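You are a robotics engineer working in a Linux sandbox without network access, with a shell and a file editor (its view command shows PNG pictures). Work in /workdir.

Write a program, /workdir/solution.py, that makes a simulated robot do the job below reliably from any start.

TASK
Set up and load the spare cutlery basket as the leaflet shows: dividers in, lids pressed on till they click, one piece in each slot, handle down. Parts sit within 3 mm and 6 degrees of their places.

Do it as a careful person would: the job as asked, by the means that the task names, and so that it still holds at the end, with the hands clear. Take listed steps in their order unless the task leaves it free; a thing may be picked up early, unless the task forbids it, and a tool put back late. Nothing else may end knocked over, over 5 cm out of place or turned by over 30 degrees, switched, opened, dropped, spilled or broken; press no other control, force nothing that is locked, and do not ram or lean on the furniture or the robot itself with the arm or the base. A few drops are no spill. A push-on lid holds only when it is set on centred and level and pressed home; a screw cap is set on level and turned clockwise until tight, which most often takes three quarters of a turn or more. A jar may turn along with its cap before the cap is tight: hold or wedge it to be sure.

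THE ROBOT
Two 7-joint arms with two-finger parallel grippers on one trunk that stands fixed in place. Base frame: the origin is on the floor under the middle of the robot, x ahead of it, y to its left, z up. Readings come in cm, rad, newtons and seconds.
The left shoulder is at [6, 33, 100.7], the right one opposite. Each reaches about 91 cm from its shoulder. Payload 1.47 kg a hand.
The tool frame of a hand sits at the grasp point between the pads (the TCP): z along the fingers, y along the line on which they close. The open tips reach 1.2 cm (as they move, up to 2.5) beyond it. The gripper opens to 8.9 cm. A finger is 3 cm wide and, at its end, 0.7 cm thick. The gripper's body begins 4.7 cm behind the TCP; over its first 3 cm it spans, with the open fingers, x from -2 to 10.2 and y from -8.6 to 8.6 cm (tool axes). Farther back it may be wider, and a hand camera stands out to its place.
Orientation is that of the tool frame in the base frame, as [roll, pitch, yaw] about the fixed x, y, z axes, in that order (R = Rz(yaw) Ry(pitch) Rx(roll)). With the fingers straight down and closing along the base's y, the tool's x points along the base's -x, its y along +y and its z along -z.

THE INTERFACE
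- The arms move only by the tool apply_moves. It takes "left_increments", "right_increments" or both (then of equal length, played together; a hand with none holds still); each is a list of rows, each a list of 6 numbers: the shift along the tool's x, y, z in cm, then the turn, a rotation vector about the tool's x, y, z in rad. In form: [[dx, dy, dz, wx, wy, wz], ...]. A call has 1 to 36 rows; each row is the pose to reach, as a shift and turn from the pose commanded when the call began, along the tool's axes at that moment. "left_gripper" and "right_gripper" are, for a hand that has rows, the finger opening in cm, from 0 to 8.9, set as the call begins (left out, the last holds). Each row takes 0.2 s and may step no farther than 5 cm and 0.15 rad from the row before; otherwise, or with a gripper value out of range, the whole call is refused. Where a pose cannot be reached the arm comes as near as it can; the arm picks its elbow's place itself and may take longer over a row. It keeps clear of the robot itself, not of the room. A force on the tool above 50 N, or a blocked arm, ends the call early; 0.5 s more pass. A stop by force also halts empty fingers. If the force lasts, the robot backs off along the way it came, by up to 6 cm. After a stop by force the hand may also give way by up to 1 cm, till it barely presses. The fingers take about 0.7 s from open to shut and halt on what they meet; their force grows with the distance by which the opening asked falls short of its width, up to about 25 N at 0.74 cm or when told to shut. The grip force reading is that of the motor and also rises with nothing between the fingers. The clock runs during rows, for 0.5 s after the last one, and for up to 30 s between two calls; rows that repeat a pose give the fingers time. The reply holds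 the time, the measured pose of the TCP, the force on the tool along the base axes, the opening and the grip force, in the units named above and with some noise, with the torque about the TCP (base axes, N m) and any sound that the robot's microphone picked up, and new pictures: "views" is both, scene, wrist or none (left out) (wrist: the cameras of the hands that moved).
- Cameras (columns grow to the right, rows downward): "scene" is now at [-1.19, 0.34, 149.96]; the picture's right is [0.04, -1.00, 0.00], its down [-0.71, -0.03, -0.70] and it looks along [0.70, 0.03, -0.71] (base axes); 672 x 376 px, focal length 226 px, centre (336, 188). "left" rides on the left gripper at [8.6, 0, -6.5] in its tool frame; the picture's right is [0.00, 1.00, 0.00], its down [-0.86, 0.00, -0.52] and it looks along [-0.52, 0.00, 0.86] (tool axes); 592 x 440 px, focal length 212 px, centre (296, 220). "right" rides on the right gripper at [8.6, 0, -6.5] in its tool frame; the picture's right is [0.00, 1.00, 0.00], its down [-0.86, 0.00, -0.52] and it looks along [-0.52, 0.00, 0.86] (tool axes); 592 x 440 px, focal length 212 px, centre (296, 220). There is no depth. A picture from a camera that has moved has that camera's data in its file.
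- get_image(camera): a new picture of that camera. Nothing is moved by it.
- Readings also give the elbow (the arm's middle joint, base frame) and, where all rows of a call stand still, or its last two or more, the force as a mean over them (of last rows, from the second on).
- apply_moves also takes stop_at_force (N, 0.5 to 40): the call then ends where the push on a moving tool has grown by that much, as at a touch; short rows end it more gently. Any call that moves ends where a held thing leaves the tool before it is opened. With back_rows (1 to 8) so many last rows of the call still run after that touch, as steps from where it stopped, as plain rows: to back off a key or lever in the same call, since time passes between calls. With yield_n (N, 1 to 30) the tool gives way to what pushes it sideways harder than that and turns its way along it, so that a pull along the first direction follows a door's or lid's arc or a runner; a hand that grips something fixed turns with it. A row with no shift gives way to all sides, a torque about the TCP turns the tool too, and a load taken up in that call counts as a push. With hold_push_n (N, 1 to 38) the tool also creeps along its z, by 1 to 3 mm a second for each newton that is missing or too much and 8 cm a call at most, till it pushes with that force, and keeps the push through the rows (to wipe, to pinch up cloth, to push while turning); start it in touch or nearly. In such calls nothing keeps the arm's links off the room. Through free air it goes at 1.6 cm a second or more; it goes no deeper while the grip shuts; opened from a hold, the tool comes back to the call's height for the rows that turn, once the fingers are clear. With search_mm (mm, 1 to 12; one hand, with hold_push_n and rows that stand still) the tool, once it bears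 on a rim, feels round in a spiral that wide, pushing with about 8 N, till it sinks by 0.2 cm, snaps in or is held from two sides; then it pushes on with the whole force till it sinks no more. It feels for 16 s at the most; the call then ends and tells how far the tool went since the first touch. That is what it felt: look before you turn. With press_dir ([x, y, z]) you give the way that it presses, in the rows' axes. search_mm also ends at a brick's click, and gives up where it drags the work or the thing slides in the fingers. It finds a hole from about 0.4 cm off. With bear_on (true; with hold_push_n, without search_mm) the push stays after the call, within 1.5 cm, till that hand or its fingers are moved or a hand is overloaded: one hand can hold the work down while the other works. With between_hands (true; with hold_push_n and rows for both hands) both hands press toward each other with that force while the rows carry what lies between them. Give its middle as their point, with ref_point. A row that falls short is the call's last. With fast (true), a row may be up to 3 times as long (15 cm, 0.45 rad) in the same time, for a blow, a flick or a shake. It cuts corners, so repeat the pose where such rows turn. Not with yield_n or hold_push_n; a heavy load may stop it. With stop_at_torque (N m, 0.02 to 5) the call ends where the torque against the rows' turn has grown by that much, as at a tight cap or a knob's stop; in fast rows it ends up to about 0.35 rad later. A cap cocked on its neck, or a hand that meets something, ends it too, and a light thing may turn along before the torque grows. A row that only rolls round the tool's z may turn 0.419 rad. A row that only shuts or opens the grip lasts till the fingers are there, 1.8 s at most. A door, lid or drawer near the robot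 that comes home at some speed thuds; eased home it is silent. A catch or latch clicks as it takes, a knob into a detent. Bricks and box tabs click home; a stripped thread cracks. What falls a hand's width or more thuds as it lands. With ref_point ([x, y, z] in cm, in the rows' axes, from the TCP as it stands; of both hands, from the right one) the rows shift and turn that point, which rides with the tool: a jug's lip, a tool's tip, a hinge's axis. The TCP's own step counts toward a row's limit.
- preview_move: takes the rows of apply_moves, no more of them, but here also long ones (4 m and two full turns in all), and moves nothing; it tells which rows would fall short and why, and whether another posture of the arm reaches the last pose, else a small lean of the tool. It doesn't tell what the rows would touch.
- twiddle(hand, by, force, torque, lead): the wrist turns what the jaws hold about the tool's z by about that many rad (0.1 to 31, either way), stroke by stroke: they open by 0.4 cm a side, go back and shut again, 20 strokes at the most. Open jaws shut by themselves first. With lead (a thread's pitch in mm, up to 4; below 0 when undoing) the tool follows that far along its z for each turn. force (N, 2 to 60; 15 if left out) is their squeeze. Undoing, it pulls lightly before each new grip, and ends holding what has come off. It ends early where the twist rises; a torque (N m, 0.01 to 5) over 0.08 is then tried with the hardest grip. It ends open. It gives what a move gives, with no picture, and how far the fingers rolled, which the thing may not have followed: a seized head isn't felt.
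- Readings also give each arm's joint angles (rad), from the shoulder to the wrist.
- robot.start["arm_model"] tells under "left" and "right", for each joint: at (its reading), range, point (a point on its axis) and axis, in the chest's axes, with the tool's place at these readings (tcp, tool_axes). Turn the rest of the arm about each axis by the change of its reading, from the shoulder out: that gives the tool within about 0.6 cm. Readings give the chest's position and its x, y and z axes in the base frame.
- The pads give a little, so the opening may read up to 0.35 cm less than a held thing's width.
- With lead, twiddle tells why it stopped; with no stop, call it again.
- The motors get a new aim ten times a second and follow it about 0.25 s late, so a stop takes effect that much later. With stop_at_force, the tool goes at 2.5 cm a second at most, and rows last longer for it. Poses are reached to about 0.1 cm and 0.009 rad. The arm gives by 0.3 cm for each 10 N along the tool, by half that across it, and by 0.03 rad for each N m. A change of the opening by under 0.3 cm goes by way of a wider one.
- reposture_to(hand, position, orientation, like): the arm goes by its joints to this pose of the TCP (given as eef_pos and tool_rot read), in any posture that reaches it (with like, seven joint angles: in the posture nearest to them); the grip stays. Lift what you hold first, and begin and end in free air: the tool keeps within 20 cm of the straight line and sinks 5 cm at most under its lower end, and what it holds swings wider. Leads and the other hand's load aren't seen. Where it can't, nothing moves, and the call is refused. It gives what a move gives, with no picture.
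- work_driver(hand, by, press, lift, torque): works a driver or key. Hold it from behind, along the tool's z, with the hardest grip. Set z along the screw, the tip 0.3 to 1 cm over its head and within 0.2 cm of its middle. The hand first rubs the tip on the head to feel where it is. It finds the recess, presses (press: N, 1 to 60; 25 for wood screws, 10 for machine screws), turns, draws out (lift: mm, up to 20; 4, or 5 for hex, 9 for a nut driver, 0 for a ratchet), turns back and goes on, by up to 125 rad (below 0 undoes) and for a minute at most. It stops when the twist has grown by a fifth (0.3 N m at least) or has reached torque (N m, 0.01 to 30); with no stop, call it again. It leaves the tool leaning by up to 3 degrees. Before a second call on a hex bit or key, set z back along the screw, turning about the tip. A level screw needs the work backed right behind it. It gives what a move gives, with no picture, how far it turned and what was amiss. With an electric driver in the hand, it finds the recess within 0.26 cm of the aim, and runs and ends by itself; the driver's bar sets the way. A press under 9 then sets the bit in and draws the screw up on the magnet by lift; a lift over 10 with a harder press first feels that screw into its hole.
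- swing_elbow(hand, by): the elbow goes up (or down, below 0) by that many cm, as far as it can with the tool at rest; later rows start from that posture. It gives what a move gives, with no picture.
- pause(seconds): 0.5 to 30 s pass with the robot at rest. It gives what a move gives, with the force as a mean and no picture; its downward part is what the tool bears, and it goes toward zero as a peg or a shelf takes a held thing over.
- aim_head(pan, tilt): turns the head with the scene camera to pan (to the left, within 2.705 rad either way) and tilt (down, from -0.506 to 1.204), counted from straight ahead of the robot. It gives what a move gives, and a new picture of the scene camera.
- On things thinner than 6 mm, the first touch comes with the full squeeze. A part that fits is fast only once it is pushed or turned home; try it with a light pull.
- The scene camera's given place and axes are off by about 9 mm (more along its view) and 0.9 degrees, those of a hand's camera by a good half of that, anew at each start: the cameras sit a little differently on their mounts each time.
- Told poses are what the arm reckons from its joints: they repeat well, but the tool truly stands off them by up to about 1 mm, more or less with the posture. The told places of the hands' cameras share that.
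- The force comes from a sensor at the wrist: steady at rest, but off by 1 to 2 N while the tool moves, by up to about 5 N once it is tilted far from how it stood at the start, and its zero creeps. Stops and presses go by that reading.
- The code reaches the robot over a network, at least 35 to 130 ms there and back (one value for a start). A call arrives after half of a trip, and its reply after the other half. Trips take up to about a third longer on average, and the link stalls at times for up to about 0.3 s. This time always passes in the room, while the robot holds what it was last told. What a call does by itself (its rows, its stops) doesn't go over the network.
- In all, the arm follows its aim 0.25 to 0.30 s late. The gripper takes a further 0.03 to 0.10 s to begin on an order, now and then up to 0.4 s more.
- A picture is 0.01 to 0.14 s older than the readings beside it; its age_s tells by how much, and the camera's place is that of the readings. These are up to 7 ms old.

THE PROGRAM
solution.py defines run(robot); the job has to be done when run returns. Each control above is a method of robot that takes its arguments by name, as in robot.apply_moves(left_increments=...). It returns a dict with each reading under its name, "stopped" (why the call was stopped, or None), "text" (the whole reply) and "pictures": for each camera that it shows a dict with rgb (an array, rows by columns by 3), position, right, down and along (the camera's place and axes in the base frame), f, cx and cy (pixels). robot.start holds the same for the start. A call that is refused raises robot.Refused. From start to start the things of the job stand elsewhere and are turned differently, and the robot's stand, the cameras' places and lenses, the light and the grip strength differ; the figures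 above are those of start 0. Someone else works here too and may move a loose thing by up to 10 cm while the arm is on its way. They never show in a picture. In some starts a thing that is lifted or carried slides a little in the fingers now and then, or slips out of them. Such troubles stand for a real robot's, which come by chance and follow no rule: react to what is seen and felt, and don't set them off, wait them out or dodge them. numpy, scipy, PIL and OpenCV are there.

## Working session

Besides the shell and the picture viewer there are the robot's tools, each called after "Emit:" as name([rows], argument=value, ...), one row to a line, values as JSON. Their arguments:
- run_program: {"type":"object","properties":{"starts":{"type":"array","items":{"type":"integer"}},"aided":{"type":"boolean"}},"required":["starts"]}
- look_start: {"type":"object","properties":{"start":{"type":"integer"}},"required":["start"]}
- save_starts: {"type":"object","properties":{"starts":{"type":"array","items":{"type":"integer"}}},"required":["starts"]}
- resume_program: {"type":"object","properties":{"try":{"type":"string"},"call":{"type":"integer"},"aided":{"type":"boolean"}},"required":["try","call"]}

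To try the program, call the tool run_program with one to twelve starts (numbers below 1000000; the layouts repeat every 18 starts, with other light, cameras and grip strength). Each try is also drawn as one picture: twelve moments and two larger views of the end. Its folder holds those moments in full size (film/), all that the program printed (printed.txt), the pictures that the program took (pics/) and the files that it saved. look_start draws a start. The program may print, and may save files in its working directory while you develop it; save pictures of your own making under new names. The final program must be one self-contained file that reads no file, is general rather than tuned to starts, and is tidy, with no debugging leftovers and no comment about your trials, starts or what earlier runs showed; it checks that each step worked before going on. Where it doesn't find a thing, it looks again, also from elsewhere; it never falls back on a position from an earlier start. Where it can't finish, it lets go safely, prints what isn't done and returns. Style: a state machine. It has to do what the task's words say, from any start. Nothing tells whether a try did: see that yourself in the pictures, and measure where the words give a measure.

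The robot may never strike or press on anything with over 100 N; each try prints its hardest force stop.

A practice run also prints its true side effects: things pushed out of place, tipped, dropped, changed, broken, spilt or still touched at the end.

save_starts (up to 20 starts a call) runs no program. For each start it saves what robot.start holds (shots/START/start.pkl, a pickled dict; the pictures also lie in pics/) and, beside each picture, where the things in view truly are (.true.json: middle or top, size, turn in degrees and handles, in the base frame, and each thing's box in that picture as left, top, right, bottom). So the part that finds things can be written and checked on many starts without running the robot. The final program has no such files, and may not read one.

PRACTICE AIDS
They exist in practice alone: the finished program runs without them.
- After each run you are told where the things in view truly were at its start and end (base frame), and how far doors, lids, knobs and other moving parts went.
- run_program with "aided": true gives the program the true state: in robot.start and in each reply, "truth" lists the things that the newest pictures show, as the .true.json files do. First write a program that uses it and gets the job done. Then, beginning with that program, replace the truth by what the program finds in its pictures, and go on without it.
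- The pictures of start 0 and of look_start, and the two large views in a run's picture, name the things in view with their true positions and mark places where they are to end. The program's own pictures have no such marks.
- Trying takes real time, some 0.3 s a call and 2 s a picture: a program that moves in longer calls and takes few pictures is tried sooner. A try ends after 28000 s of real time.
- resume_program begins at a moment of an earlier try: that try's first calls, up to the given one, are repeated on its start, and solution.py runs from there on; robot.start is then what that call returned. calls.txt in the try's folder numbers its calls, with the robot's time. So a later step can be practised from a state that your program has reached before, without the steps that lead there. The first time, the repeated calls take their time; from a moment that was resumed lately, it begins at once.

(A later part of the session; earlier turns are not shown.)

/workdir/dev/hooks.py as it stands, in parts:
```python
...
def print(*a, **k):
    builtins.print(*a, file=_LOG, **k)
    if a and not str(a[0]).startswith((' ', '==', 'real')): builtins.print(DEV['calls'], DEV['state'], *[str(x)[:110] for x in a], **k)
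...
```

Emit:
run_program(starts=[150,151,152,153,154,155,156,157,158,159,160,161])

```text
start 150: the program ran to its end; ended at 1545 s after 757 calls; force stops 0; side effects: none; picture: runs/027_start150/film.png
truly, at the start (base frame, cm): basket divider middle [43.0, -0.3, 78.4], turned -90.0 degrees; basket divider middle [43.0, -5.5, 78.4], turned -90.0 degrees; basket divider middle [43.0, -10.7, 78.4], turned -90.0 degrees; dinner fork middle [58.3, 36.0, 76.2], turned -90.0 degrees; dinner fork middle [58.3, 31.6, 76.2], turned -90.0 degrees; dinner fork middle [58.3, 27.2, 76.2], turned -90.0 degrees; soup spoon middle [58.0, 22.4, 76.1], turned -90.0 degrees; soup spoon middle [58.0, 17.3, 76.1], turned -90.0 degrees; soup spoon middle [58.0, 12.2, 76.1], turned -90.0 degrees; cake fork middle [56.1, -23.8, 76.2], turned -90.0 degrees; cake fork middle [56.1, -28.2, 76.2], turned -90.0 degrees; cake fork middle [56.1, -32.6, 76.2], turned -90.0 degrees; coffee spoon middle [55.9, -37.1, 76.2], turned -90.0 degrees; coffee spoon middle [55.9, -41.5, 76.2], turned -90.0 degrees; coffee spoon middle [55.9, -45.9, 76.2], turned -90.0 degrees; slotted lid middle [42.8, 36.3, 75.9], turned 12.0 degrees
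truly, at the end (base frame, cm): basket divider middle [59.4, -7.4, 78.8], turned -90.0 degrees; basket divider middle [59.3, -1.4, 78.8], turned 90.0 degrees; basket divider middle [59.6, -13.4, 78.8], turned 90.0 degrees; dinner fork middle [62.6, 1.7, 85.0], turned -90.0 degrees; dinner fork middle [59.4, 1.7, 85.0], turned -90.0 degrees; dinner fork middle [56.0, 1.7, 85.0], turned -90.0 degrees; soup spoon middle [63.0, -4.3, 84.7], turned -90.0 degrees; soup spoon middle [59.6, -4.4, 84.7], turned -90.0 degrees; soup spoon middle [56.3, -4.4, 84.7], turned -90.0 degrees; cake fork middle [62.8, -10.3, 82.8], turned -90.0 degrees; cake fork middle [59.6, -10.5, 82.8], turned -90.0 degrees; cake fork middle [56.1, -10.4, 82.8], turned -90.0 degrees; coffee spoon middle [62.8, -16.5, 82.6], turned -89.0 degrees; coffee spoon middle [59.5, -16.4, 82.6], turned -89.0 degrees; coffee spoon middle [56.2, -16.3, 82.6], turned -90.0 degrees; slotted lid middle [59.4, 1.6, 83.7], turned 90.0 degrees
divider 1: the part slipped out of the fingers
divider 1: the part slipped out of the fingers
divider 3: the part slipped out of the fingers
lid 1: the part slipped out of the fingers
The basket is set up and loaded.

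start 151: the program ran to its end; ended at 1179 s after 609 calls; force stops 0; side effects: none; picture: runs/027_start151/film.png
truly, at the start (base frame, cm): basket divider middle [53.0, -0.3, 78.4], turned -90.0 degrees; basket divider middle [53.0, -5.5, 78.4], turned -90.0 degrees; basket divider middle [53.0, -10.7, 78.4], turned -90.0 degrees; dinner fork middle [68.3, 36.0, 76.2], turned -90.0 degrees; dinner fork middle [68.3, 31.6, 76.2], turned -90.0 degrees; dinner fork middle [68.3, 27.2, 76.2], turned -90.0 degrees; soup spoon middle [68.0, 22.4, 76.1], turned -90.0 degrees; soup spoon middle [68.0, 17.3, 76.1], turned -90.0 degrees; soup spoon middle [68.0, 12.2, 76.1], turned -90.0 degrees; cake fork middle [66.1, -23.8, 76.2], turned -90.0 degrees; cake fork middle [66.1, -28.2, 76.2], turned -90.0 degrees; cake fork middle [66.1, -32.6, 76.2], turned -90.0 degrees; coffee spoon middle [65.9, -37.1, 76.2], turned -90.0 degrees; coffee spoon middle [65.9, -41.5, 76.2], turned -90.0 degrees; coffee spoon middle [65.9, -45.9, 76.2], turned -90.0 degrees; slotted lid middle [62.9, 48.4, 75.1], turned -127.0 degrees
truly, at the end (base frame, cm): basket divider middle [69.7, -1.8, 78.8], turned -90.0 degrees; basket divider middle [69.6, -7.8, 78.8], turned -90.0 degrees; basket divider middle [69.6, -13.8, 78.8], turned -91.0 degrees; dinner fork middle [72.9, 1.3, 85.0], turned -90.0 degrees; dinner fork middle [69.6, 1.3, 85.0], turned -90.0 degrees; dinner fork middle [66.3, 1.3, 85.0], turned -90.0 degrees; soup spoon middle [73.1, -4.7, 84.7], turned -90.0 degrees; soup spoon middle [69.7, -4.8, 84.7], turned -90.0 degrees; soup spoon middle [66.4, -4.7, 84.7], turned -91.0 degrees; cake fork middle [72.9, -10.8, 82.8], turned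 -90.0 degrees; cake fork middle [69.6, -10.8, 82.8], turned -90.0 degrees; cake fork middle [66.3, -10.7, 82.8], turned -90.0 degrees; coffee spoon middle [72.9, -16.7, 82.6], turned -90.0 degrees; coffee spoon middle [69.5, -16.7, 82.6], turned -90.0 degrees; coffee spoon middle [66.2, -16.7, 82.6], turned -90.0 degrees; slotted lid middle [69.6, 1.2, 83.7], turned -90.0 degrees
The basket is set up and loaded.

start 152: the program ran to its end; ended at 1336 s after 704 calls; force stops 0; side effects: none; picture: runs/027_start152/film.png
truly, at the start (base frame, cm): basket divider middle [48.0, -10.3, 78.4], turned -90.0 degrees; basket divider middle [48.0, -15.5, 78.4], turned -90.0 degrees; basket divider middle [48.0, -20.7, 78.4], turned -90.0 degrees; dinner fork middle [63.3, 26.0, 76.2], turned -90.0 degrees; dinner fork middle [63.3, 21.6, 76.2], turned -90.0 degrees; dinner fork middle [63.3, 17.2, 76.2], turned -90.0 degrees; soup spoon middle [63.0, 12.4, 76.1], turned -90.0 degrees; soup spoon middle [63.0, 7.3, 76.1], turned -90.0 degrees; soup spoon middle [63.0, 2.2, 76.1], turned -90.0 degrees; cake fork middle [61.1, -33.8, 76.2], turned -90.0 degrees; cake fork middle [61.1, -38.2, 76.2], turned -90.0 degrees; cake fork middle [61.1, -42.6, 76.2], turned -90.0 degrees; coffee spoon middle [60.9, -47.1, 76.2], turned -90.0 degrees; coffee spoon middle [60.9, -51.5, 76.2], turned -90.0 degrees; coffee spoon middle [60.9, -55.9, 76.2], turned -90.0 degrees; slotted lid middle [48.3, 28.3, 75.9], turned 174.0 degrees
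truly, at the end (base frame, cm): basket divider middle [64.4, -17.4, 78.8], turned -90.0 degrees; basket divider middle [64.4, -23.4, 78.8], turned -90.0 degrees; dinner fork middle [67.6, -8.3, 85.0], turned -90.0 degrees; dinner fork middle [64.4, -8.3, 85.0], turned -90.0 degrees; dinner fork middle [61.0, -8.3, 85.0], turned -90.0 degrees; soup spoon middle [67.7, -14.4, 84.7], turned -90.0 degrees; soup spoon middle [64.5, -14.3, 84.7], turned -90.0 degrees; soup spoon middle [61.1, -14.5, 84.7], turned -90.0 degrees; cake fork middle [67.7, -20.4, 82.8], turned -90.0 degrees; cake fork middle [64.4, -20.4, 82.8], turned -90.0 degrees; cake fork middle [61.0, -20.3, 82.8], turned -90.0 degrees; coffee spoon middle [67.6, -26.3, 82.6], turned -90.0 degrees; coffee spoon middle [64.4, -26.3, 82.6], turned -90.0 degrees; coffee spoon middle [61.1, -26.3, 82.6], turned -91.0 degrees; slotted lid middle [64.4, -8.4, 83.7], turned 90.0 degrees; slotted lid middle [64.4, -14.4, 83.7], turned -90.0 degrees
lid 2: the fingers did not get hold of the lid
The basket is set up and loaded.

start 153: the program ran to its end; ended at 1585 s after 814 calls; force stops 0; side effects: none; picture: runs/027_start153/film.png
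truly, at the start (base frame, cm): basket divider middle [58.0, 4.7, 78.4], turned -90.0 degrees; basket divider middle [58.0, -0.5, 78.4], turned -90.0 degrees; basket divider middle [58.0, -5.7, 78.4], turned -90.0 degrees; dinner fork middle [73.3, 41.0, 76.2], turned -90.0 degrees; dinner fork middle [73.3, 36.6, 76.2], turned -90.0 degrees; dinner fork middle [73.3, 32.2, 76.2], turned -90.0 degrees; soup spoon middle [73.0, 27.4, 76.1], turned -90.0 degrees; soup spoon middle [73.0, 22.3, 76.1], turned -90.0 degrees; soup spoon middle [73.0, 17.2, 76.1], turned -90.0 degrees; cake fork middle [71.1, -18.8, 76.2], turned -90.0 degrees; cake fork middle [71.1, -23.2, 76.2], turned -90.0 degrees; cake fork middle [71.1, -27.6, 76.2], turned -90.0 degrees; coffee spoon middle [70.9, -32.1, 76.2], turned -90.0 degrees; coffee spoon middle [70.9, -36.5, 76.2], turned -90.0 degrees; coffee spoon middle [70.9, -40.9, 76.2], turned -90.0 degrees; slotted lid middle [54.6, 43.3, 75.9], turned 130.0 degrees
truly, at the end (base frame, cm): basket divider middle [74.5, 3.5, 78.8], turned -90.0 degrees; basket divider middle [74.5, -2.4, 78.8], turned -90.0 degrees; basket divider middle [74.5, -8.4, 78.8], turned 90.0 degrees; dinner fork middle [77.7, 6.6, 85.0], turned -90.0 degrees; dinner fork middle [74.4, 6.6, 85.0], turned -90.0 degrees; dinner fork middle [71.1, 6.6, 85.0], turned -90.0 degrees; soup spoon middle [77.9, 0.6, 84.7], turned -90.0 degrees; soup spoon middle [74.6, 0.6, 84.7], turned -90.0 degrees; soup spoon middle [71.3, 0.5, 84.7], turned -90.0 degrees; cake fork middle [77.8, -5.5, 82.8], turned -90.0 degrees; cake fork middle [74.5, -5.5, 82.8], turned -90.0 degrees; cake fork middle [71.1, -5.4, 82.8], turned -90.0 degrees; coffee spoon middle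 [77.8, -11.4, 82.6], turned -89.0 degrees; coffee spoon middle [74.5, -11.4, 82.6], turned -90.0 degrees; coffee spoon middle [71.2, -11.4, 82.6], turned -90.0 degrees; slotted lid middle [74.4, 6.5, 83.7], turned 90.0 degrees
divider 3: the part slipped out of the fingers
lid 1: the part slipped out of the fingers
dinner fork 3: the part slipped out of the fingers
dinner fork 3: the part slipped out of the fingers
dinner fork 3: the part slipped out of the fingers
dinner fork 3: the part slipped out of the fingers
The basket is set up and loaded.

start 154: the program ran to its end; ended at 1262 s after 648 calls; force stops 0; side effects: none; picture: runs/027_start154/film.png
truly, at the start (base frame, cm): basket divider middle [48.0, -5.3, 78.4], turned -90.0 degrees; basket divider middle [48.0, -10.5, 78.4], turned -90.0 degrees; basket divider middle [48.0, -15.7, 78.4], turned -90.0 degrees; dinner fork middle [63.3, 31.0, 76.2], turned -90.0 degrees; dinner fork middle [63.3, 26.6, 76.2], turned -90.0 degrees; dinner fork middle [63.3, 22.2, 76.2], turned -90.0 degrees; soup spoon middle [63.0, 17.4, 76.1], turned -90.0 degrees; soup spoon middle [63.0, 12.3, 76.1], turned -90.0 degrees; soup spoon middle [63.0, 7.2, 76.1], turned -90.0 degrees; cake fork middle [61.1, -28.8, 76.2], turned -90.0 degrees; cake fork middle [61.1, -33.2, 76.2], turned -90.0 degrees; cake fork middle [61.1, -37.6, 76.2], turned -90.0 degrees; coffee spoon middle [60.9, -42.1, 76.2], turned -90.0 degrees; coffee spoon middle [60.9, -46.5, 76.2], turned -90.0 degrees; coffee spoon middle [60.9, -50.9, 76.2], turned -90.0 degrees; slotted lid middle [45.5, 25.0, 75.9], turned 3.0 degrees
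truly, at the end (base frame, cm): basket divider middle [64.4, -6.3, 78.8], turned -90.0 degrees; basket divider middle [64.4, -12.3, 78.8], turned -90.0 degrees; basket divider middle [64.4, -18.3, 78.8], turned -90.0 degrees; dinner fork middle [67.6, -3.2, 85.0], turned -90.0 degrees; dinner fork middle [64.3, -3.2, 85.0], turned -90.0 degrees; dinner fork middle [61.0, -3.2, 85.0], turned -90.0 degrees; soup spoon middle [67.7, -9.2, 84.7], turned -90.0 degrees; soup spoon middle [64.4, -9.2, 84.7], turned -90.0 degrees; soup spoon middle [61.1, -9.2, 84.7], turned -90.0 degrees; cake fork middle [67.7, -15.4, 82.8], turned -90.0 degrees; cake fork middle [64.3, -15.4, 82.8], turned -90.0 degrees; cake fork middle [61.0, -15.2, 82.8], turned -90.0 degrees; coffee spoon middle [67.6, -21.2, 82.6], turned -89.0 degrees; coffee spoon middle [64.3, -21.3, 82.6], turned -90.0 degrees; coffee spoon middle [61.0, -21.2, 82.6], turned -90.0 degrees; slotted lid middle [64.3, -3.3, 83.7], turned -90.0 degrees
lid 3: the left arm was stopped: stopped in row 3 (left hand): the held thing left the tool; the commanded pose is now the measured one
coffee spoon 1: the right arm fell short
The basket is set up and loaded.

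start 155: the program ran to its end; ended at 1182 s after 608 calls; force stops 0; side effects: none; picture: runs/027_start155/film.png
truly, at the start (base frame, cm): basket divider middle [48.0, -5.3, 78.4], turned -90.0 degrees; basket divider middle [48.0, -10.5, 78.4], turned -90.0 degrees; basket divider middle [48.0, -15.7, 78.4], turned -90.0 degrees; dinner fork middle [63.3, 31.0, 76.2], turned -90.0 degrees; dinner fork middle [63.3, 26.6, 76.2], turned -90.0 degrees; dinner fork middle [63.3, 22.2, 76.2], turned -90.0 degrees; soup spoon middle [63.0, 17.4, 76.1], turned -90.0 degrees; soup spoon middle [63.0, 12.3, 76.1], turned -90.0 degrees; soup spoon middle [63.0, 7.2, 76.1], turned -90.0 degrees; cake fork middle [61.1, -28.8, 76.2], turned -90.0 degrees; cake fork middle [61.1, -33.2, 76.2], turned -90.0 degrees; cake fork middle [61.1, -37.6, 76.2], turned -90.0 degrees; coffee spoon middle [60.9, -42.1, 76.2], turned -90.0 degrees; coffee spoon middle [60.9, -46.5, 76.2], turned -90.0 degrees; coffee spoon middle [60.9, -50.9, 76.2], turned -90.0 degrees; slotted lid middle [44.2, 27.2, 75.9], turned 47.0 degrees
truly, at the end (base frame, cm): basket divider middle [64.5, -6.4, 78.8], turned -90.0 degrees; basket divider middle [64.5, -12.3, 78.8], turned -90.0 degrees; basket divider middle [64.5, -18.3, 78.8], turned -90.0 degrees; dinner fork middle [67.8, -3.3, 85.0], turned -90.0 degrees; dinner fork middle [64.4, -3.3, 85.0], turned -90.0 degrees; dinner fork middle [61.1, -3.3, 85.0], turned -90.0 degrees; soup spoon middle [68.0, -9.3, 84.7], turned -90.0 degrees; soup spoon middle [64.6, -9.3, 84.7], turned -90.0 degrees; soup spoon middle [61.3, -9.3, 84.7], turned -91.0 degrees; cake fork middle [67.7, -15.4, 82.8], turned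 -90.0 degrees; cake fork middle [64.5, -15.4, 82.8], turned -90.0 degrees; cake fork middle [61.2, -15.4, 82.8], turned -90.0 degrees; coffee spoon middle [67.7, -21.4, 82.6], turned -90.0 degrees; coffee spoon middle [64.5, -21.4, 82.6], turned -90.0 degrees; coffee spoon middle [61.3, -21.3, 82.6], turned -90.0 degrees; slotted lid middle [64.4, -3.4, 83.7], turned -90.0 degrees
The basket is set up and loaded.

start 156: the program ran to its end; ended at 1279 s after 666 calls; force stops 0; side effects: none; picture: runs/027_start156/film.png
truly, at the start (base frame, cm): basket divider middle [48.0, 4.7, 78.4], turned -90.0 degrees; basket divider middle [48.0, -0.5, 78.4], turned -90.0 degrees; basket divider middle [48.0, -5.7, 78.4], turned -90.0 degrees; dinner fork middle [63.3, 41.0, 76.2], turned -90.0 degrees; dinner fork middle [63.3, 36.6, 76.2], turned -90.0 degrees; dinner fork middle [63.3, 32.2, 76.2], turned -90.0 degrees; soup spoon middle [63.0, 27.4, 76.1], turned -90.0 degrees; soup spoon middle [63.0, 22.3, 76.1], turned -90.0 degrees; soup spoon middle [63.0, 17.2, 76.1], turned -90.0 degrees; cake fork middle [61.1, -18.8, 76.2], turned -90.0 degrees; cake fork middle [61.1, -23.2, 76.2], turned -90.0 degrees; cake fork middle [61.1, -27.6, 76.2], turned -90.0 degrees; coffee spoon middle [60.9, -32.1, 76.2], turned -90.0 degrees; coffee spoon middle [60.9, -36.5, 76.2], turned -90.0 degrees; coffee spoon middle [60.9, -40.9, 76.2], turned -90.0 degrees; slotted lid middle [44.0, 44.9, 75.8], turned 46.0 degrees
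truly, at the end (base frame, cm): basket divider middle [64.5, 4.0, 78.8], turned -90.0 degrees; basket divider middle [64.5, -2.1, 78.8], turned -90.0 degrees; basket divider middle [64.4, -8.0, 78.8], turned -90.0 degrees; dinner fork middle [67.7, 6.9, 85.0], turned -94.0 degrees; dinner fork middle [64.4, 7.0, 85.0], turned -94.0 degrees; dinner fork middle [61.0, 7.0, 85.0], turned -90.0 degrees; soup spoon middle [67.9, 1.0, 84.7], turned -90.0 degrees; soup spoon middle [64.6, 1.0, 84.7], turned -91.0 degrees; soup spoon middle [61.2, 0.9, 84.7], turned -94.0 degrees; cake fork middle [67.6, -5.0, 82.8], turned -92.0 degrees; cake fork middle [64.3, -5.2, 82.8], turned -90.0 degrees; cake fork middle [61.1, -5.0, 82.8], turned -91.0 degrees; coffee spoon middle [67.7, -11.2, 82.6], turned -89.0 degrees; coffee spoon middle [64.3, -11.2, 82.6], turned -90.0 degrees; coffee spoon middle [61.0, -11.0, 82.6], turned -90.0 degrees; slotted lid middle [64.4, 6.9, 83.7], turned -90.0 degrees
dinner fork 3: the part slipped out of the fingers
coffee spoon 2: the part slipped out of the fingers
coffee spoon 2: the part slipped out of the fingers
The basket is set up and loaded.

start 157: the program ran to its end; ended at 1166 s after 583 calls; force stops 0; side effects: none; picture: runs/027_start157/film.png
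truly, at the start (base frame, cm): basket divider middle [43.0, 4.7, 78.4], turned -90.0 degrees; basket divider middle [43.0, -0.5, 78.4], turned -90.0 degrees; basket divider middle [43.0, -5.7, 78.4], turned -90.0 degrees; dinner fork middle [58.3, 41.0, 76.2], turned -90.0 degrees; dinner fork middle [58.3, 36.6, 76.2], turned -90.0 degrees; dinner fork middle [58.3, 32.2, 76.2], turned -90.0 degrees; soup spoon middle [58.0, 27.4, 76.1], turned -90.0 degrees; soup spoon middle [58.0, 22.3, 76.1], turned -90.0 degrees; soup spoon middle [58.0, 17.2, 76.1], turned -90.0 degrees; cake fork middle [56.1, -18.8, 76.2], turned -90.0 degrees; cake fork middle [56.1, -23.2, 76.2], turned -90.0 degrees; cake fork middle [56.1, -27.6, 76.2], turned -90.0 degrees; coffee spoon middle [55.9, -32.1, 76.2], turned -90.0 degrees; coffee spoon middle [55.9, -36.5, 76.2], turned -90.0 degrees; coffee spoon middle [55.9, -40.9, 76.2], turned -90.0 degrees; slotted lid middle [40.5, 35.0, 75.9], turned 3.0 degrees
truly, at the end (base frame, cm): basket divider middle [59.4, 3.5, 78.8], turned -90.0 degrees; basket divider middle [59.5, -2.4, 78.8], turned -90.0 degrees; basket divider middle [59.4, -8.4, 78.8], turned -90.0 degrees; dinner fork middle [62.6, 6.6, 85.0], turned -90.0 degrees; dinner fork middle [59.3, 6.6, 85.0], turned -90.0 degrees; dinner fork middle [56.1, 6.6, 85.0], turned -90.0 degrees; soup spoon middle [62.8, 0.6, 84.7], turned -89.0 degrees; soup spoon middle [59.5, 0.6, 84.7], turned -90.0 degrees; soup spoon middle [56.2, 0.6, 84.7], turned -90.0 degrees; cake fork middle [62.6, -5.5, 82.8], turned -90.0 degrees; cake fork middle [59.3, -5.4, 82.8], turned -90.0 degrees; cake fork middle [56.1, -5.4, 82.8], turned -89.0 degrees; coffee spoon middle [62.6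, -11.4, 82.6], turned -90.0 degrees; coffee spoon middle [59.3, -11.5, 82.6], turned -90.0 degrees; coffee spoon middle [56.0, -11.5, 82.6], turned -89.0 degrees; slotted lid middle [59.4, 6.5, 83.7], turned -90.0 degrees
The basket is set up and loaded.

start 158: the program ran to its end; ended at 1186 s after 593 calls; force stops 0; side effects: none; picture: runs/027_start158/film.png
truly, at the start (base frame, cm): basket divider middle [48.0, 9.7, 78.4], turned -90.0 degrees; basket divider middle [48.0, 4.5, 78.4], turned -90.0 degrees; basket divider middle [48.0, -0.7, 78.4], turned -90.0 degrees; dinner fork middle [63.3, 46.0, 76.2], turned -90.0 degrees; dinner fork middle [63.3, 41.6, 76.2], turned -90.0 degrees; dinner fork middle [63.3, 37.2, 76.2], turned -90.0 degrees; soup spoon middle [63.0, 32.4, 76.1], turned -90.0 degrees; soup spoon middle [63.0, 27.3, 76.1], turned -90.0 degrees; soup spoon middle [63.0, 22.2, 76.1], turned -90.0 degrees; cake fork middle [61.1, -13.8, 76.2], turned -90.0 degrees; cake fork middle [61.1, -18.2, 76.2], turned -90.0 degrees; cake fork middle [61.1, -22.6, 76.2], turned -90.0 degrees; coffee spoon middle [60.9, -27.1, 76.2], turned -90.0 degrees; coffee spoon middle [60.9, -31.5, 76.2], turned -90.0 degrees; coffee spoon middle [60.9, -35.9, 76.2], turned -90.0 degrees; slotted lid middle [43.0, 43.2, 75.9], turned 157.0 degrees
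truly, at the end (base frame, cm): basket divider middle [64.5, 8.7, 78.8], turned -90.0 degrees; basket divider middle [64.5, 2.8, 78.8], turned -90.0 degrees; basket divider middle [64.4, -3.2, 78.8], turned -90.0 degrees; dinner fork middle [67.7, 11.7, 85.0], turned -94.0 degrees; dinner fork middle [64.3, 11.8, 85.0], turned -90.0 degrees; dinner fork middle [61.1, 11.8, 85.0], turned -90.0 degrees; soup spoon middle [67.8, 5.8, 84.7], turned -89.0 degrees; soup spoon middle [64.6, 5.8, 84.7], turned -90.0 degrees; soup spoon middle [61.3, 5.8, 84.7], turned -90.0 degrees; cake fork middle [67.8, -0.3, 82.8], turned -90.0 degrees; cake fork middle [64.4, -0.2, 82.8], turned -90.0 degrees; cake fork middle [61.1, -0.3, 82.8], turned -91.0 degrees; coffee spoon middle [67.7, -6.2, 82.6], turned -90.0 degrees; coffee spoon middle [64.5, -6.3, 82.6], turned -90.0 degrees; coffee spoon middle [61.1, -6.3, 82.6], turned -90.0 degrees; slotted lid middle [64.4, 11.7, 83.7], turned -90.0 degrees
The basket is set up and loaded.

start 159: the program ran to its end; ended at 965 s after 617 calls; force stops 0; side effects: none; picture: runs/027_start159/film.png
truly, at the start (base frame, cm): basket divider middle [63.0, -0.3, 78.4], turned -90.0 degrees; basket divider middle [63.0, -5.5, 78.4], turned -90.0 degrees; basket divider middle [63.0, -10.7, 78.4], turned -90.0 degrees; dinner fork middle [78.3, 36.0, 76.2], turned -90.0 degrees; dinner fork middle [78.3, 31.6, 76.2], turned -90.0 degrees; dinner fork middle [78.3, 27.2, 76.2], turned -90.0 degrees; soup spoon middle [78.0, 22.4, 76.1], turned -90.0 degrees; soup spoon middle [78.0, 17.3, 76.1], turned -90.0 degrees; soup spoon middle [78.0, 12.2, 76.1], turned -90.0 degrees; cake fork middle [76.1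, -23.8, 76.2], turned -90.0 degrees; cake fork middle [76.1, -28.2, 76.2], turned -90.0 degrees; cake fork middle [76.1, -32.6, 76.2], turned -90.0 degrees; coffee spoon middle [75.9, -37.1, 76.2], turned -90.0 degrees; coffee spoon middle [75.9, -41.5, 76.2], turned -90.0 degrees; coffee spoon middle [75.9, -45.9, 76.2], turned -90.0 degrees; slotted lid middle [56.4, 31.9, 75.9], turned 176.0 degrees
truly, at the end (base frame, cm): basket divider middle [79.7, -13.0, 78.8], turned -90.0 degrees; dinner fork middle [78.3, 36.0, 76.2], turned -90.0 degrees; dinner fork middle [78.3, 31.6, 76.2], turned -90.0 degrees; dinner fork middle [78.3, 27.2, 76.2], turned -90.0 degrees; soup spoon middle [78.0, 22.4, 76.1], turned -90.0 degrees; soup spoon middle [78.0, 17.3, 76.1], turned -90.0 degrees; soup spoon middle [78.0, 12.2, 76.1], turned -90.0 degrees; cake fork middle [76.2, -23.8, 76.2], turned -90.0 degrees; cake fork middle [76.2, -28.2, 76.2], turned -90.0 degrees; cake fork middle [76.2, -32.6, 76.2], turned -90.0 degrees; coffee spoon middle [76.0, -37.1, 76.2], turned -90.0 degrees; coffee spoon middle [76.0, -41.5, 76.2], turned -90.0 degrees; coffee spoon middle [76.0, -45.9, 76.2], turned -90.0 degrees; slotted lid middle [79.6, 1.9, 83.7], turned -90.0 degrees; slotted lid middle [63.0, 6.5, 75.9], turned 90.0 degrees; slotted lid middle [60.6, -23.0, 75.9], turned 2.0 degrees
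lid 1: the left arm was stopped: stopped in row 3 (left hand): the held thing left the tool; the commanded pose is now the measured one
lid 1: the lid does not go over its pegs
lid 1: the lid does not go over its pegs
lid 1: the lid does not go over its pegs
lid 1: the lid does not go over its pegs
lid 1: the lid does not go over its pegs
lid 1: the lid does not go over its pegs
lid 1: the lid does not go over its pegs
Not done: lid 1, lid 2, lid 3, lid 4, dinner fork 1, dinner fork 2, dinner fork 3, soup spoon 1, soup spoon 2, soup spoon 3, cake fork 1, cake fork 2, cake fork 3, coffee spoon 1, coffee spoon 2, coffee spoon 3

start 160: the program ran to its end; ended at 1116 s after 585 calls; force stops 0; side effects: none; picture: runs/027_start160/film.png
truly, at the start (base frame, cm): basket divider middle [48.0, -0.3, 78.4], turned -90.0 degrees; basket divider middle [48.0, -5.5, 78.4], turned -90.0 degrees; basket divider middle [48.0, -10.7, 78.4], turned -90.0 degrees; dinner fork middle [63.3, 36.0, 76.2], turned -90.0 degrees; dinner fork middle [63.3, 31.6, 76.2], turned -90.0 degrees; dinner fork middle [63.3, 27.2, 76.2], turned -90.0 degrees; soup spoon middle [63.0, 22.4, 76.1], turned -90.0 degrees; soup spoon middle [63.0, 17.3, 76.1], turned -90.0 degrees; soup spoon middle [63.0, 12.2, 76.1], turned -90.0 degrees; cake fork middle [61.1, -23.8, 76.2], turned -90.0 degrees; cake fork middle [61.1, -28.2, 76.2], turned -90.0 degrees; cake fork middle [61.1, -32.6, 76.2], turned -90.0 degrees; coffee spoon middle [60.9, -37.1, 76.2], turned -90.0 degrees; coffee spoon middle [60.9, -41.5, 76.2], turned -90.0 degrees; coffee spoon middle [60.9, -45.9, 76.2], turned -90.0 degrees; slotted lid middle [46.0, 33.1, 75.9], turned 0.0 degrees
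truly, at the end (base frame, cm): basket divider middle [64.2, -1.3, 78.8], turned -90.0 degrees; basket divider middle [64.4, -7.3, 78.8], turned -90.0 degrees; basket divider middle [64.4, -13.2, 78.8], turned -90.0 degrees; dinner fork middle [67.6, 1.8, 85.0], turned -90.0 degrees; dinner fork middle [64.3, 1.8, 85.0], turned -90.0 degrees; dinner fork middle [61.0, 1.8, 85.0], turned -90.0 degrees; soup spoon middle [67.8, -4.3, 84.7], turned -89.0 degrees; soup spoon middle [64.6, -4.3, 84.7], turned -89.0 degrees; soup spoon middle [61.3, -4.2, 84.7], turned -90.0 degrees; cake fork middle [67.7, -10.4, 82.8], turned -90.0 degrees; cake fork middle [64.4, -10.4, 82.8], turned -90.0 degrees; cake fork middle [61.1, -10.3, 82.8], turned -90.0 degrees; coffee spoon middle [67.8, -16.2, 82.6], turned -90.0 degrees; coffee spoon middle [64.4, -16.4, 82.6], turned -89.0 degrees; coffee spoon middle [61.1, -16.3, 82.6], turned -89.0 degrees; slotted lid middle [64.3, 1.7, 83.7], turned -90.0 degrees
The basket is set up and loaded.

start 161: the program ran to its end; ended at 1531 s after 745 calls; force stops 0; side effects: none; picture: runs/027_start161/film.png
truly, at the start (base frame, cm): basket divider middle [63.0, 9.7, 78.4], turned -90.0 degrees; basket divider middle [63.0, 4.5, 78.4], turned -90.0 degrees; basket divider middle [63.0, -0.7, 78.4], turned -90.0 degrees; dinner fork middle [78.3, 46.0, 76.2], turned -90.0 degrees; dinner fork middle [78.3, 41.6, 76.2], turned -90.0 degrees; dinner fork middle [78.3, 37.2, 76.2], turned -90.0 degrees; soup spoon middle [78.0, 32.4, 76.1], turned -90.0 degrees; soup spoon middle [78.0, 27.3, 76.1], turned -90.0 degrees; soup spoon middle [78.0, 22.2, 76.1], turned -90.0 degrees; cake fork middle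 [76.1, -13.8, 76.2], turned -90.0 degrees; cake fork middle [76.1, -18.2, 76.2], turned -90.0 degrees; cake fork middle [76.1, -22.6, 76.2], turned -90.0 degrees; coffee spoon middle [75.9, -27.1, 76.2], turned -90.0 degrees; coffee spoon middle [75.9, -31.5, 76.2], turned -90.0 degrees; coffee spoon middle [75.9, -35.9, 76.2], turned -90.0 degrees; slotted lid middle [59.2, 41.7, 75.9], turned -48.0 degrees
truly, at the end (base frame, cm): basket divider middle [79.5, 8.6, 78.8], turned -89.0 degrees; basket divider middle [79.6, 2.6, 78.8], turned -90.0 degrees; basket divider middle [79.6, -3.4, 78.8], turned -90.0 degrees; dinner fork middle [79.4, 11.7, 85.0], turned -90.0 degrees; dinner fork middle [82.7, 11.7, 85.0], turned -90.0 degrees; dinner fork middle [76.2, 11.6, 85.0], turned -90.0 degrees; soup spoon middle [82.9, 5.6, 84.7], turned -90.0 degrees; soup spoon middle [79.7, 5.6, 84.7], turned -90.0 degrees; soup spoon middle [76.4, 5.7, 84.7], turned -90.0 degrees; cake fork middle [82.9, -0.3, 82.8], turned -89.0 degrees; cake fork middle [79.6, -0.3, 82.8], turned -89.0 degrees; cake fork middle [76.3, -0.3, 82.8], turned -89.0 degrees; coffee spoon middle [83.0, -6.3, 82.6], turned -89.0 degrees; coffee spoon middle [79.7, -6.3, 82.6], turned -89.0 degrees; coffee spoon middle [76.4, -6.3, 82.6], turned -90.0 degrees; slotted lid middle [79.4, 11.6, 83.7], turned -89.0 degrees
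dinner fork 1: the dinner fork does not sit in the fingers as it should
dinner fork 1: the dinner fork is not where it was
dinner fork 1: the fingers met something above the dinner fork
dinner fork 2: the fingers met something above the dinner fork
The basket is set up and loaded.
```

```bash
cd /workdir && ls runs/027_start159 && head -c 1500 runs/027_start159/calls.txt && echo ... && sed -n 100,150p runs/027_start159/calls.txt | cut -c1-260
```

```text
calls.txt
film
film.png
pics
printed.txt
solution.py
1 1.4 s apply_moves
2 3.8 s reposture_to
3 6.5 s reposture_to
4 6.6 s get_image
5 9.6 s reposture_to
6 9.7 s get_image
7 13.3 s reposture_to
8 14.7 s apply_moves
9 14.7 s get_image
10 16.9 s reposture_to
11 17.0 s get_image
12 22.3 s reposture_to
13 22.4 s get_image
14 33.8 s apply_moves
15 38.0 s reposture_to
16 39.3 s apply_moves
17 42.2 s reposture_to
18 44.0 s apply_moves
19 44.1 s get_image
20 47.7 s reposture_to
21 47.8 s get_image
22 50.0 s reposture_to
23 50.0 s get_image
24 60.1 s reposture_to
25 60.2 s get_image
26 65.6 s reposture_to
27 69.1 s reposture_to
28 69.1 s get_image
29 73.7 s reposture_to
30 73.7 s get_image
31 79.2 s apply_moves
32 81.6 s reposture_to
33 81.7 s get_image
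34 83.7 s apply_moves
35 86.1 s apply_moves
36 87.2 s apply_moves
37 88.8 s apply_moves
38 90.4 s apply_moves
39 92.1 s reposture_to
40 94.2 s apply_moves
41 96.3 s reposture_to
42 98.8 s reposture_to
43 101.2 s reposture_to
44 102.8 s apply_moves
45 102.8 s get_image
46 103.0 s get_image
47 105.8 s apply_moves
48 109.0 s apply_moves
49 113.5 s apply_moves
50 114.5 s apply_moves
51 115.9 s apply_moves
52 116.0 s get_image
53 119.6 s apply_moves
54 121.8 s reposture_to
55 124.3 s reposture_to
56 126.5 s reposture_to
57 128.1 s apply_moves
58 130.0 s reposture_to
59 130.0 s get_image
60 132.1 s apply_moves
61 134.4 s apply_moves
62 135.4 s apply_moves
63 137.0 s apply_moves
64 138.6 s apply_moves
65 140.3 s reposture_to
66 142.5 s apply_moves
67 144.6 s reposture_to
68 147.1 s reposture_to...
100 209.0 s apply_moves
101 213.6 s apply_moves
102 215.0 s apply_moves
103 216.3 s apply_moves
104 216.4 s get_image
105 218.5 s apply_moves
106 221.4 s reposture_to
107 223.7 s apply_moves
108 225.6 s reposture_to
109 227.3 s reposture_to
110 229.9 s reposture_to
111 229.9 s get_image
112 231.8 s apply_moves
113 234.1 s apply_moves
114 235.3 s apply_moves
115 236.9 s apply_moves
116 239.0 s apply_moves
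117 242.7 s reposture_to
118 244.1 s apply_moves
119 244.1 s get_image
120 245.9 s apply_moves
121 250.1 s apply_moves
122 251.1 s apply_moves
123 252.4 s apply_moves
124 252.5 s get_image
125 254.7 s apply_moves
126 255.8 s apply_moves
127 260.6 s apply_moves
128 261.7 s apply_moves
129 262.6 s apply_moves
130 264.4 s apply_moves
131 265.5 s apply_moves
132 267.3 s apply_moves
133 270.2 s reposture_to
134 273.3 s reposture_to
135 273.4 s get_image
136 277.8 s apply_moves
137 281.1 s reposture_to
138 282.9 s apply_moves
139 286.5 s reposture_to
140 289.0 s apply_moves
141 294.6 s apply_moves
142 295.8 s apply_moves
143 298.0 s reposture_to
144 298.0 s get_image
145 302.1 s reposture_to
146 305.6 s reposture_to
147 305.7 s get_image
148 309.7 s reposture_to
149 309.7 s get_image
150 314.1 s reposture_to
```

View /workdir/runs/027_start159/film.png

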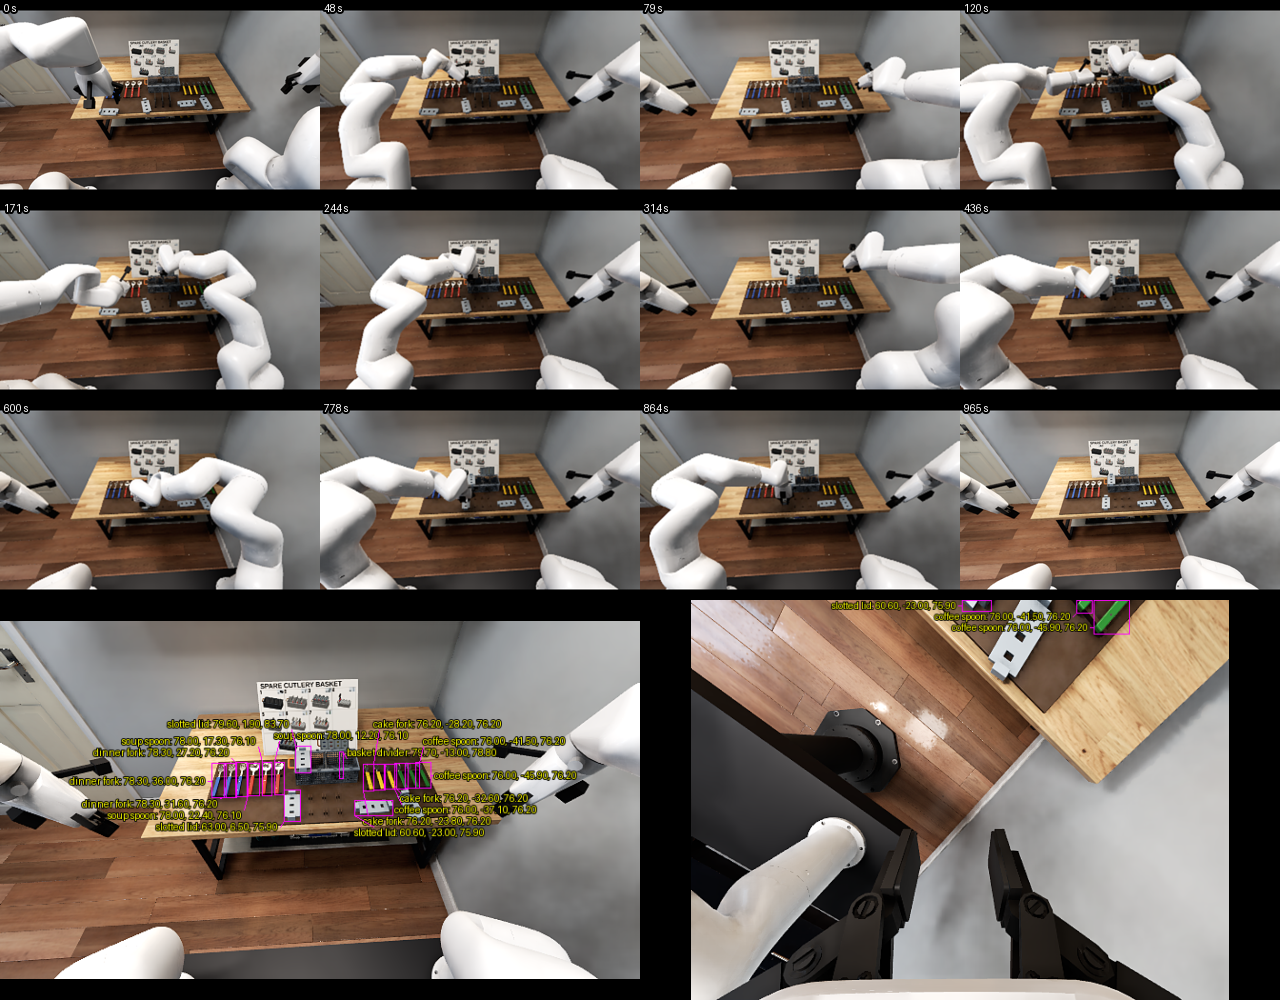

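```bash
cd /workdir && cat > solution.py <<'E'
import numpy as np
from scipy.spatial.transform import Rotation
def run(robot):
    s=robot.start
    print(s['text'][:700])
    R=Rotation.from_euler('xyz',s['left_tool_rot']).as_matrix(); p=np.array(s['left_eef_pos'])
    print('tool z',R[:,2],'lean',np.degrees(np.arccos(-R[2,2])))
    print('corners',p+R@(1.5,0,2.45),p+R@(-1.5,0,2.45))
    robot.get_image(camera='left')
E
```

```text
(no output)
```

Emit:
resume_program(try="027_start159", call=141)

```text
start 159: the program ran to its end; ended at 295 s after 1 calls; force stops 0; side effects: cb lid0 is still touched; picture: runs/028_start159/film.png
truly, at the start (base frame, cm): basket divider middle [63.0, -0.3, 78.4], turned -90.0 degrees; basket divider middle [63.0, -5.5, 78.4], turned -90.0 degrees; basket divider middle [63.0, -10.7, 78.4], turned -90.0 degrees; dinner fork middle [78.3, 36.0, 76.2], turned -90.0 degrees; dinner fork middle [78.3, 31.6, 76.2], turned -90.0 degrees; dinner fork middle [78.3, 27.2, 76.2], turned -90.0 degrees; soup spoon middle [78.0, 22.4, 76.1], turned -90.0 degrees; soup spoon middle [78.0, 17.3, 76.1], turned -90.0 degrees; soup spoon middle [78.0, 12.2, 76.1], turned -90.0 degrees; cake fork middle [76.1, -23.8, 76.2], turned -90.0 degrees; cake fork middle [76.1, -28.2, 76.2], turned -90.0 degrees; cake fork middle [76.1, -32.6, 76.2], turned -90.0 degrees; coffee spoon middle [75.9, -37.1, 76.2], turned -90.0 degrees; coffee spoon middle [75.9, -41.5, 76.2], turned -90.0 degrees; coffee spoon middle [75.9, -45.9, 76.2], turned -90.0 degrees; slotted lid middle [56.4, 31.9, 75.9], turned 176.0 degrees
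truly, at the end (base frame, cm): basket divider middle [79.1, -1.0, 78.8], turned -90.0 degrees; basket divider middle [79.2, -7.0, 78.8], turned -90.0 degrees; basket divider middle [79.3, -13.0, 78.8], turned -90.0 degrees; dinner fork middle [78.3, 36.0, 76.2], turned -90.0 degrees; dinner fork middle [78.3, 31.6, 76.2], turned -90.0 degrees; dinner fork middle [78.3, 27.2, 76.2], turned -90.0 degrees; soup spoon middle [78.0, 22.4, 76.1], turned -90.0 degrees; soup spoon middle [78.0, 17.3, 76.1], turned -90.0 degrees; soup spoon middle [78.0, 12.2, 76.1], turned -90.0 degrees; cake fork middle [76.1, -23.8, 76.2], turned -90.0 degrees; cake fork middle [76.1, -28.2, 76.2], turned -90.0 degrees; cake fork middle [76.1, -32.6, 76.2], turned -90.0 degrees; coffee spoon middle [75.9, -37.1, 76.2], turned -90.0 degrees; coffee spoon middle [75.9, -41.5, 76.2], turned -90.0 degrees; coffee spoon middle [75.9, -45.9, 76.2], turned -90.0 degrees; slotted lid middle [79.2, 1.9, 83.7], turned -90.0 degrees
time: 294.6
left_eef_pos: [78.61, 2.05, 85.76]
left_tool_rot: [3.138, -0.74, 0.009]
left_wrist_force: [-1.9, 1.4, 4.4]
left_torque: [0.05, 0.05, -0.01]
left_gripper_width: 0.0
left_gripper_force: 17.4
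left_joint angles: [0.639, 0.913, -0.305, 1.326, -0.394, 0.29, 0.881]
left_elbow: [28.01, 18.6, 114.67]
right_eef_pos: [34.93, -44.28, 105.28]
right_tool_rot: [3.14, -0.262, 0.695]
right_wrist_force: [0.1, 0.0, -0.3]
right_torque: [0.01, 0.01, 0.0]
right_gripper_width: 0.0
right_gripper_force: 19.5
right_joint angles: [-0.41, -0.679, -0.103, 2.423, 0.185, 1.3, -1.23]
right_elbow: [-7.4, -27.81, 126.78]
left joints allow a turn about the tool's z of: [4.363, -2.967]
chest position: [-0.02, 0.01,
tool z [ 0.67428859  0.00247597 -0.73846379] lean 42.39928179565645
corners [81.36966501  2.06603532 84.96219557] [79.15434906  2.04609693 82.93933184]
```

```bash
cd /workdir && cp tmp/clean_027.py solution.py && export OMP_NUM_THREADS=1 && python3 dev/tl.py 026_start140 425 500 v | cut -c1-190
```

```text
  425 t810 l app 1 [67.04, -0.37, 92.33] F [0.1, -0.5, -0.6] w 2.92
  426 t811 l app 5 [63.75, -0.34, 99.36] F [-0.1, -0.6, -0.6] w 2.95
 plan right [ 53.49 -17.98 76.19 0. -0. -0.19] cost 3.85 (0, np.int64(1), np.False_)
== pick cake fork 2 (call 427
  428 t814 l app 3 [63.76, -0.35, 104.36] F [-0.2, -0.5, -0.6] w 2.92
  429 t816 l rep  [34.87, 44.21, 105.31] F [0.0, -0.5, -0.5] w 2.95
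  430 t819 r rep  [56.59, -17.94, 87.04] F [0.4, 0.2, 0.5] w 2.81
 fit cake fork share 1.00 at [ 55.45 -18.13 76.15] [ -0.01 1.55 179.83]
 fit cake fork share 0.98 at [ 55.45 -22.54 76.31] [ -0.09 -0.18 179.88]
 fit cake fork share 1.00 at [ 61.05 -18.15 76.3 ] [ 0.01 -1.55 -0.18]
 match moved [0. 0. 0.] [ 0. 0. -0.]
 fit cake fork share 1.00 at [ 61.05 -18.15 76.11] [-0. -0. -0.22]
  432 t821 r app 4 [56.59, -18.17, 80.92] F [0.3, 0.3, 0.2] w 2.81
  433 t823 r app 9 [56.53, -18.11, 77.93] F [0.6, 0.1, 0.1] w 2.81
  434 t824 r app 1 [56.52, -18.1, 77.94] F [0.3, 0.1, 0.3] w 1.4
  435 t826 r app 5 [56.55, -18.21, 84.01] F [0.4, 0.2, -0.3] w 1.4
== hand_over cake fork 2 (call 435
  436 t828 r app 3 [56.55, -18.19, 88.98] F [0.3, -0.2, 0.0] w 1.4
  437 t831 r rep  [48.15, -18.18, 93.66] F [0.6, -0.1, -0.1] w 1.4
  438 t833 r app 6 [48.15, -18.25, 83.62] F [0.1, 0.0, -0.1] w 1.4
  439 t835 r rep  [48.2, 10.43, 88.65] F [0.1, -0.1, 0.1] w 1.4
  440 t838 r app 4 [48.14, 10.59, 83.61] F [0.2, 0.1, -0.3] w 1.4
  441 t840 l rep  [48.2, 26.7, 85.53] F [-0.5, -0.7, 0.1] w 2.92
 match moved [0.15 0. 0.2 ] [ 0. -2. 0.]
 fit cake fork share 0.97 at [48.16 15.17 82.15] [ 0.32 -2.13 89.91]
 fit Head share 1.00 at [48.29 7.68 81.86] [ 0.32 -2.08 89.77]
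  444 t841 l app 2 [48.38, 25.25, 85.11] F [-0.5, -0.7, 0.2] w 2.95
  445 t844 l app 9 [48.33, 22.45, 82.95] F [-0.3, -0.7, 0.1] w 2.95
  446 t845 l app 1 [48.3, 22.46, 82.96] F [-2.3, -0.7, 0.6] w 1.87
  447 t846 r app 1 [48.11, 10.55, 83.62] F [0.2, 0.0, 0.1] w 2.81
  448 t847 r app 4 [48.07, 10.25, 90.65] F [0.0, -0.1, 0.1] w 2.81
== insert_piece cake fork 2 (call 448
  449 t849 r rep  [34.92, -44.24, 105.36] F [0.4, 0.0, 0.1] w 2.81
  450 t851 l app 4 [48.29, 22.51, 93.0] F [-0.4, -0.5, 0.2] w 1.87
  451 t854 l rep  [49.77, -2.93, 106.23] F [-0.2, -0.1, -1.0] w 0.22
  452 t856 l app 4 [49.77, -2.87, 101.21] F [-0.2, -0.1, -0.8] w 0.22
 match moved [ 1.05 -0. 0. ] [ 0. -14. 1.6]
 fit cake fork share 0.32 at [53.33 -2.01 95.96] [ 161.97 -58.99 -162.37]
cake fork 2: the cake fork does not sit in the fingers as it should
== lay_down cake fork 2 (call 454
  455 t862 l app 4 [49.73, -2.87, 111.3] F [-0.5, -0.3, -1.1] w 0.22
  456 t865 l rep  [48.16, 16.78, 93.12] F [-1.0, -0.7, -0.1] w 0.22
  457 t866 l app 6 [48.16, 16.76, 83.02] F [-0.9, -0.5, 0.0] w 0.22
  458 t868 l app 3 [48.13, 16.78, 79.11] F [-0.7, -0.6, 0.0] w 0.22
  459 t869 l app 17 [48.19, 16.74, 78.12] F [-0.7, -0.7, 0.4] w 0.22 stopped in row 6 (left hand): the force on the tool changed b
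  460 t870 l app 1 [48.19, 16.74, 78.12] F [-0.8, -0.5, 0.1] w 3.1
  461 t872 l app 4 [48.17, 16.78, 85.1] F [-0.8, -0.6, 0.1] w 3.1
 plan left [48.18 2.83 75.25 0. 0. 90. ] cost 4.36 (0, np.int64(5), np.False_)
== pick cake fork 2 (call 461
  462 t875 l app 1 [48.18, 16.77, 85.08] F [-0.8, -0.7, 0.1] w 2.81
  463 t876 l app 3 [48.14, 16.78, 90.11] F [-0.8, -0.7, 0.0] w 2.81
  464 t883 l rep  [48.16, 7.21, 91.87] F [0.3, -0.4, -0.7] w 2.81
  465 t884 l app 4 [48.22, 7.1, 86.81] F [0.2, -0.3, -0.5] w 2.81
 fit cake fork share 0.61 at [47.82 8.3 75.77] [-0.31 -0.89 87.67]
 fit cake fork share 0.39 at [47.72 10.85 74.86] [ 0.43 -0.5 92.17]
cake fork 2: the cake fork is not where it was
  478 t907 r rep  [39.2, -31.71, 96.83] F [0.3, -0.2, 0.0] w 0.0
  480 t909 r rep  [34.91, -44.28, 105.3] F [0.0, 0.0, 0.0] w 0.0
  481 t913 l rep  [38.88, 3.56, 96.84] F [-0.2, -0.1, -0.8] w 0.0
  483 t917 l rep  [40.11, 38.96, 96.84] F [-0.2, -0.3, -0.9] w 0.0
 plan left [47.25 0.54 76.2 -0. 0. 84.44] cost 5.11 (0, np.int64(0), np.False_)
== pick cake fork 2 (call 484
  485 t920 l app 1 [40.12, 38.94, 96.83] F [-0.3, -0.1, -0.8] w 2.81
  486 t925 l rep  [47.55, 3.16, 87.08] F [-0.1, 0.1, -1.2] w 2.81
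 fit cake fork share 0.00 at [67.41 19.61 76.2 ] [ 0. 0. -173.46]
 fit cake fork share 0.67 at [48.23 8.36 75.68] [ 0.07 0.05 87.96]
 fit cake fork share 0.58 at [47.83 8.37 75.79] [-0.02 -0.48 87.79]
 match moved [0. 0. 0.] [0. 0. 0.]
 fit cake fork share 0.70 at [48.22 8.37 75.69] [ 0. 0. 88.05]
  488 t926 l app 4 [48.09, 3.41, 80.86] F [0.1, 0.1, -0.7] w 2.81
  489 t929 l app 9 [48.02, 3.42, 77.9] F [0.1, -0.3, -0.9] w 2.81
  490 t930 l app 1 [48.02, 3.41, 77.91] F [0.1, -0.3, -0.5] w 0.94
  491 t932 l app 5 [48.05, 3.41, 83.82] F [0.0, 0.0, -1.2] w 0.86
== lay_down cake fork 2 (call 491
  492 t937 l app 5 [42.07, 3.4, 93.77] F [0.3, -0.2, -1.1] w 0.86
  494 t939 l app 4 [42.07, 3.36, 103.78] F [0.2, -0.4, -1.1] w 0.86
  495 t942 l rep  [44.52, 7.39, 100.5] F [0.2, -0.2, -0.8] w 0.86
  496 t944 l rep  [46.86, 11.44, 97.17] F [0.0, -0.2, -0.6] w 0.86
  497 t947 l rep  [49.27, 15.38, 93.81] F [-0.2, -0.3, -0.4] w 0.86
  498 t949 l app 6 [49.27, 15.38, 83.95] F [-0.3, -0.4, -0.4] w 0.86
  499 t950 l app 3 [49.27, 15.42, 79.87] F [-0.3, -0.5, -0.3] w 0.86
  500 t954 l app 17 [49.33, 15.44, 77.8] F [-0.4, -0.5, 0.4] w 0.86 stopped in row 12 (left hand): the force on the tool changed b
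```

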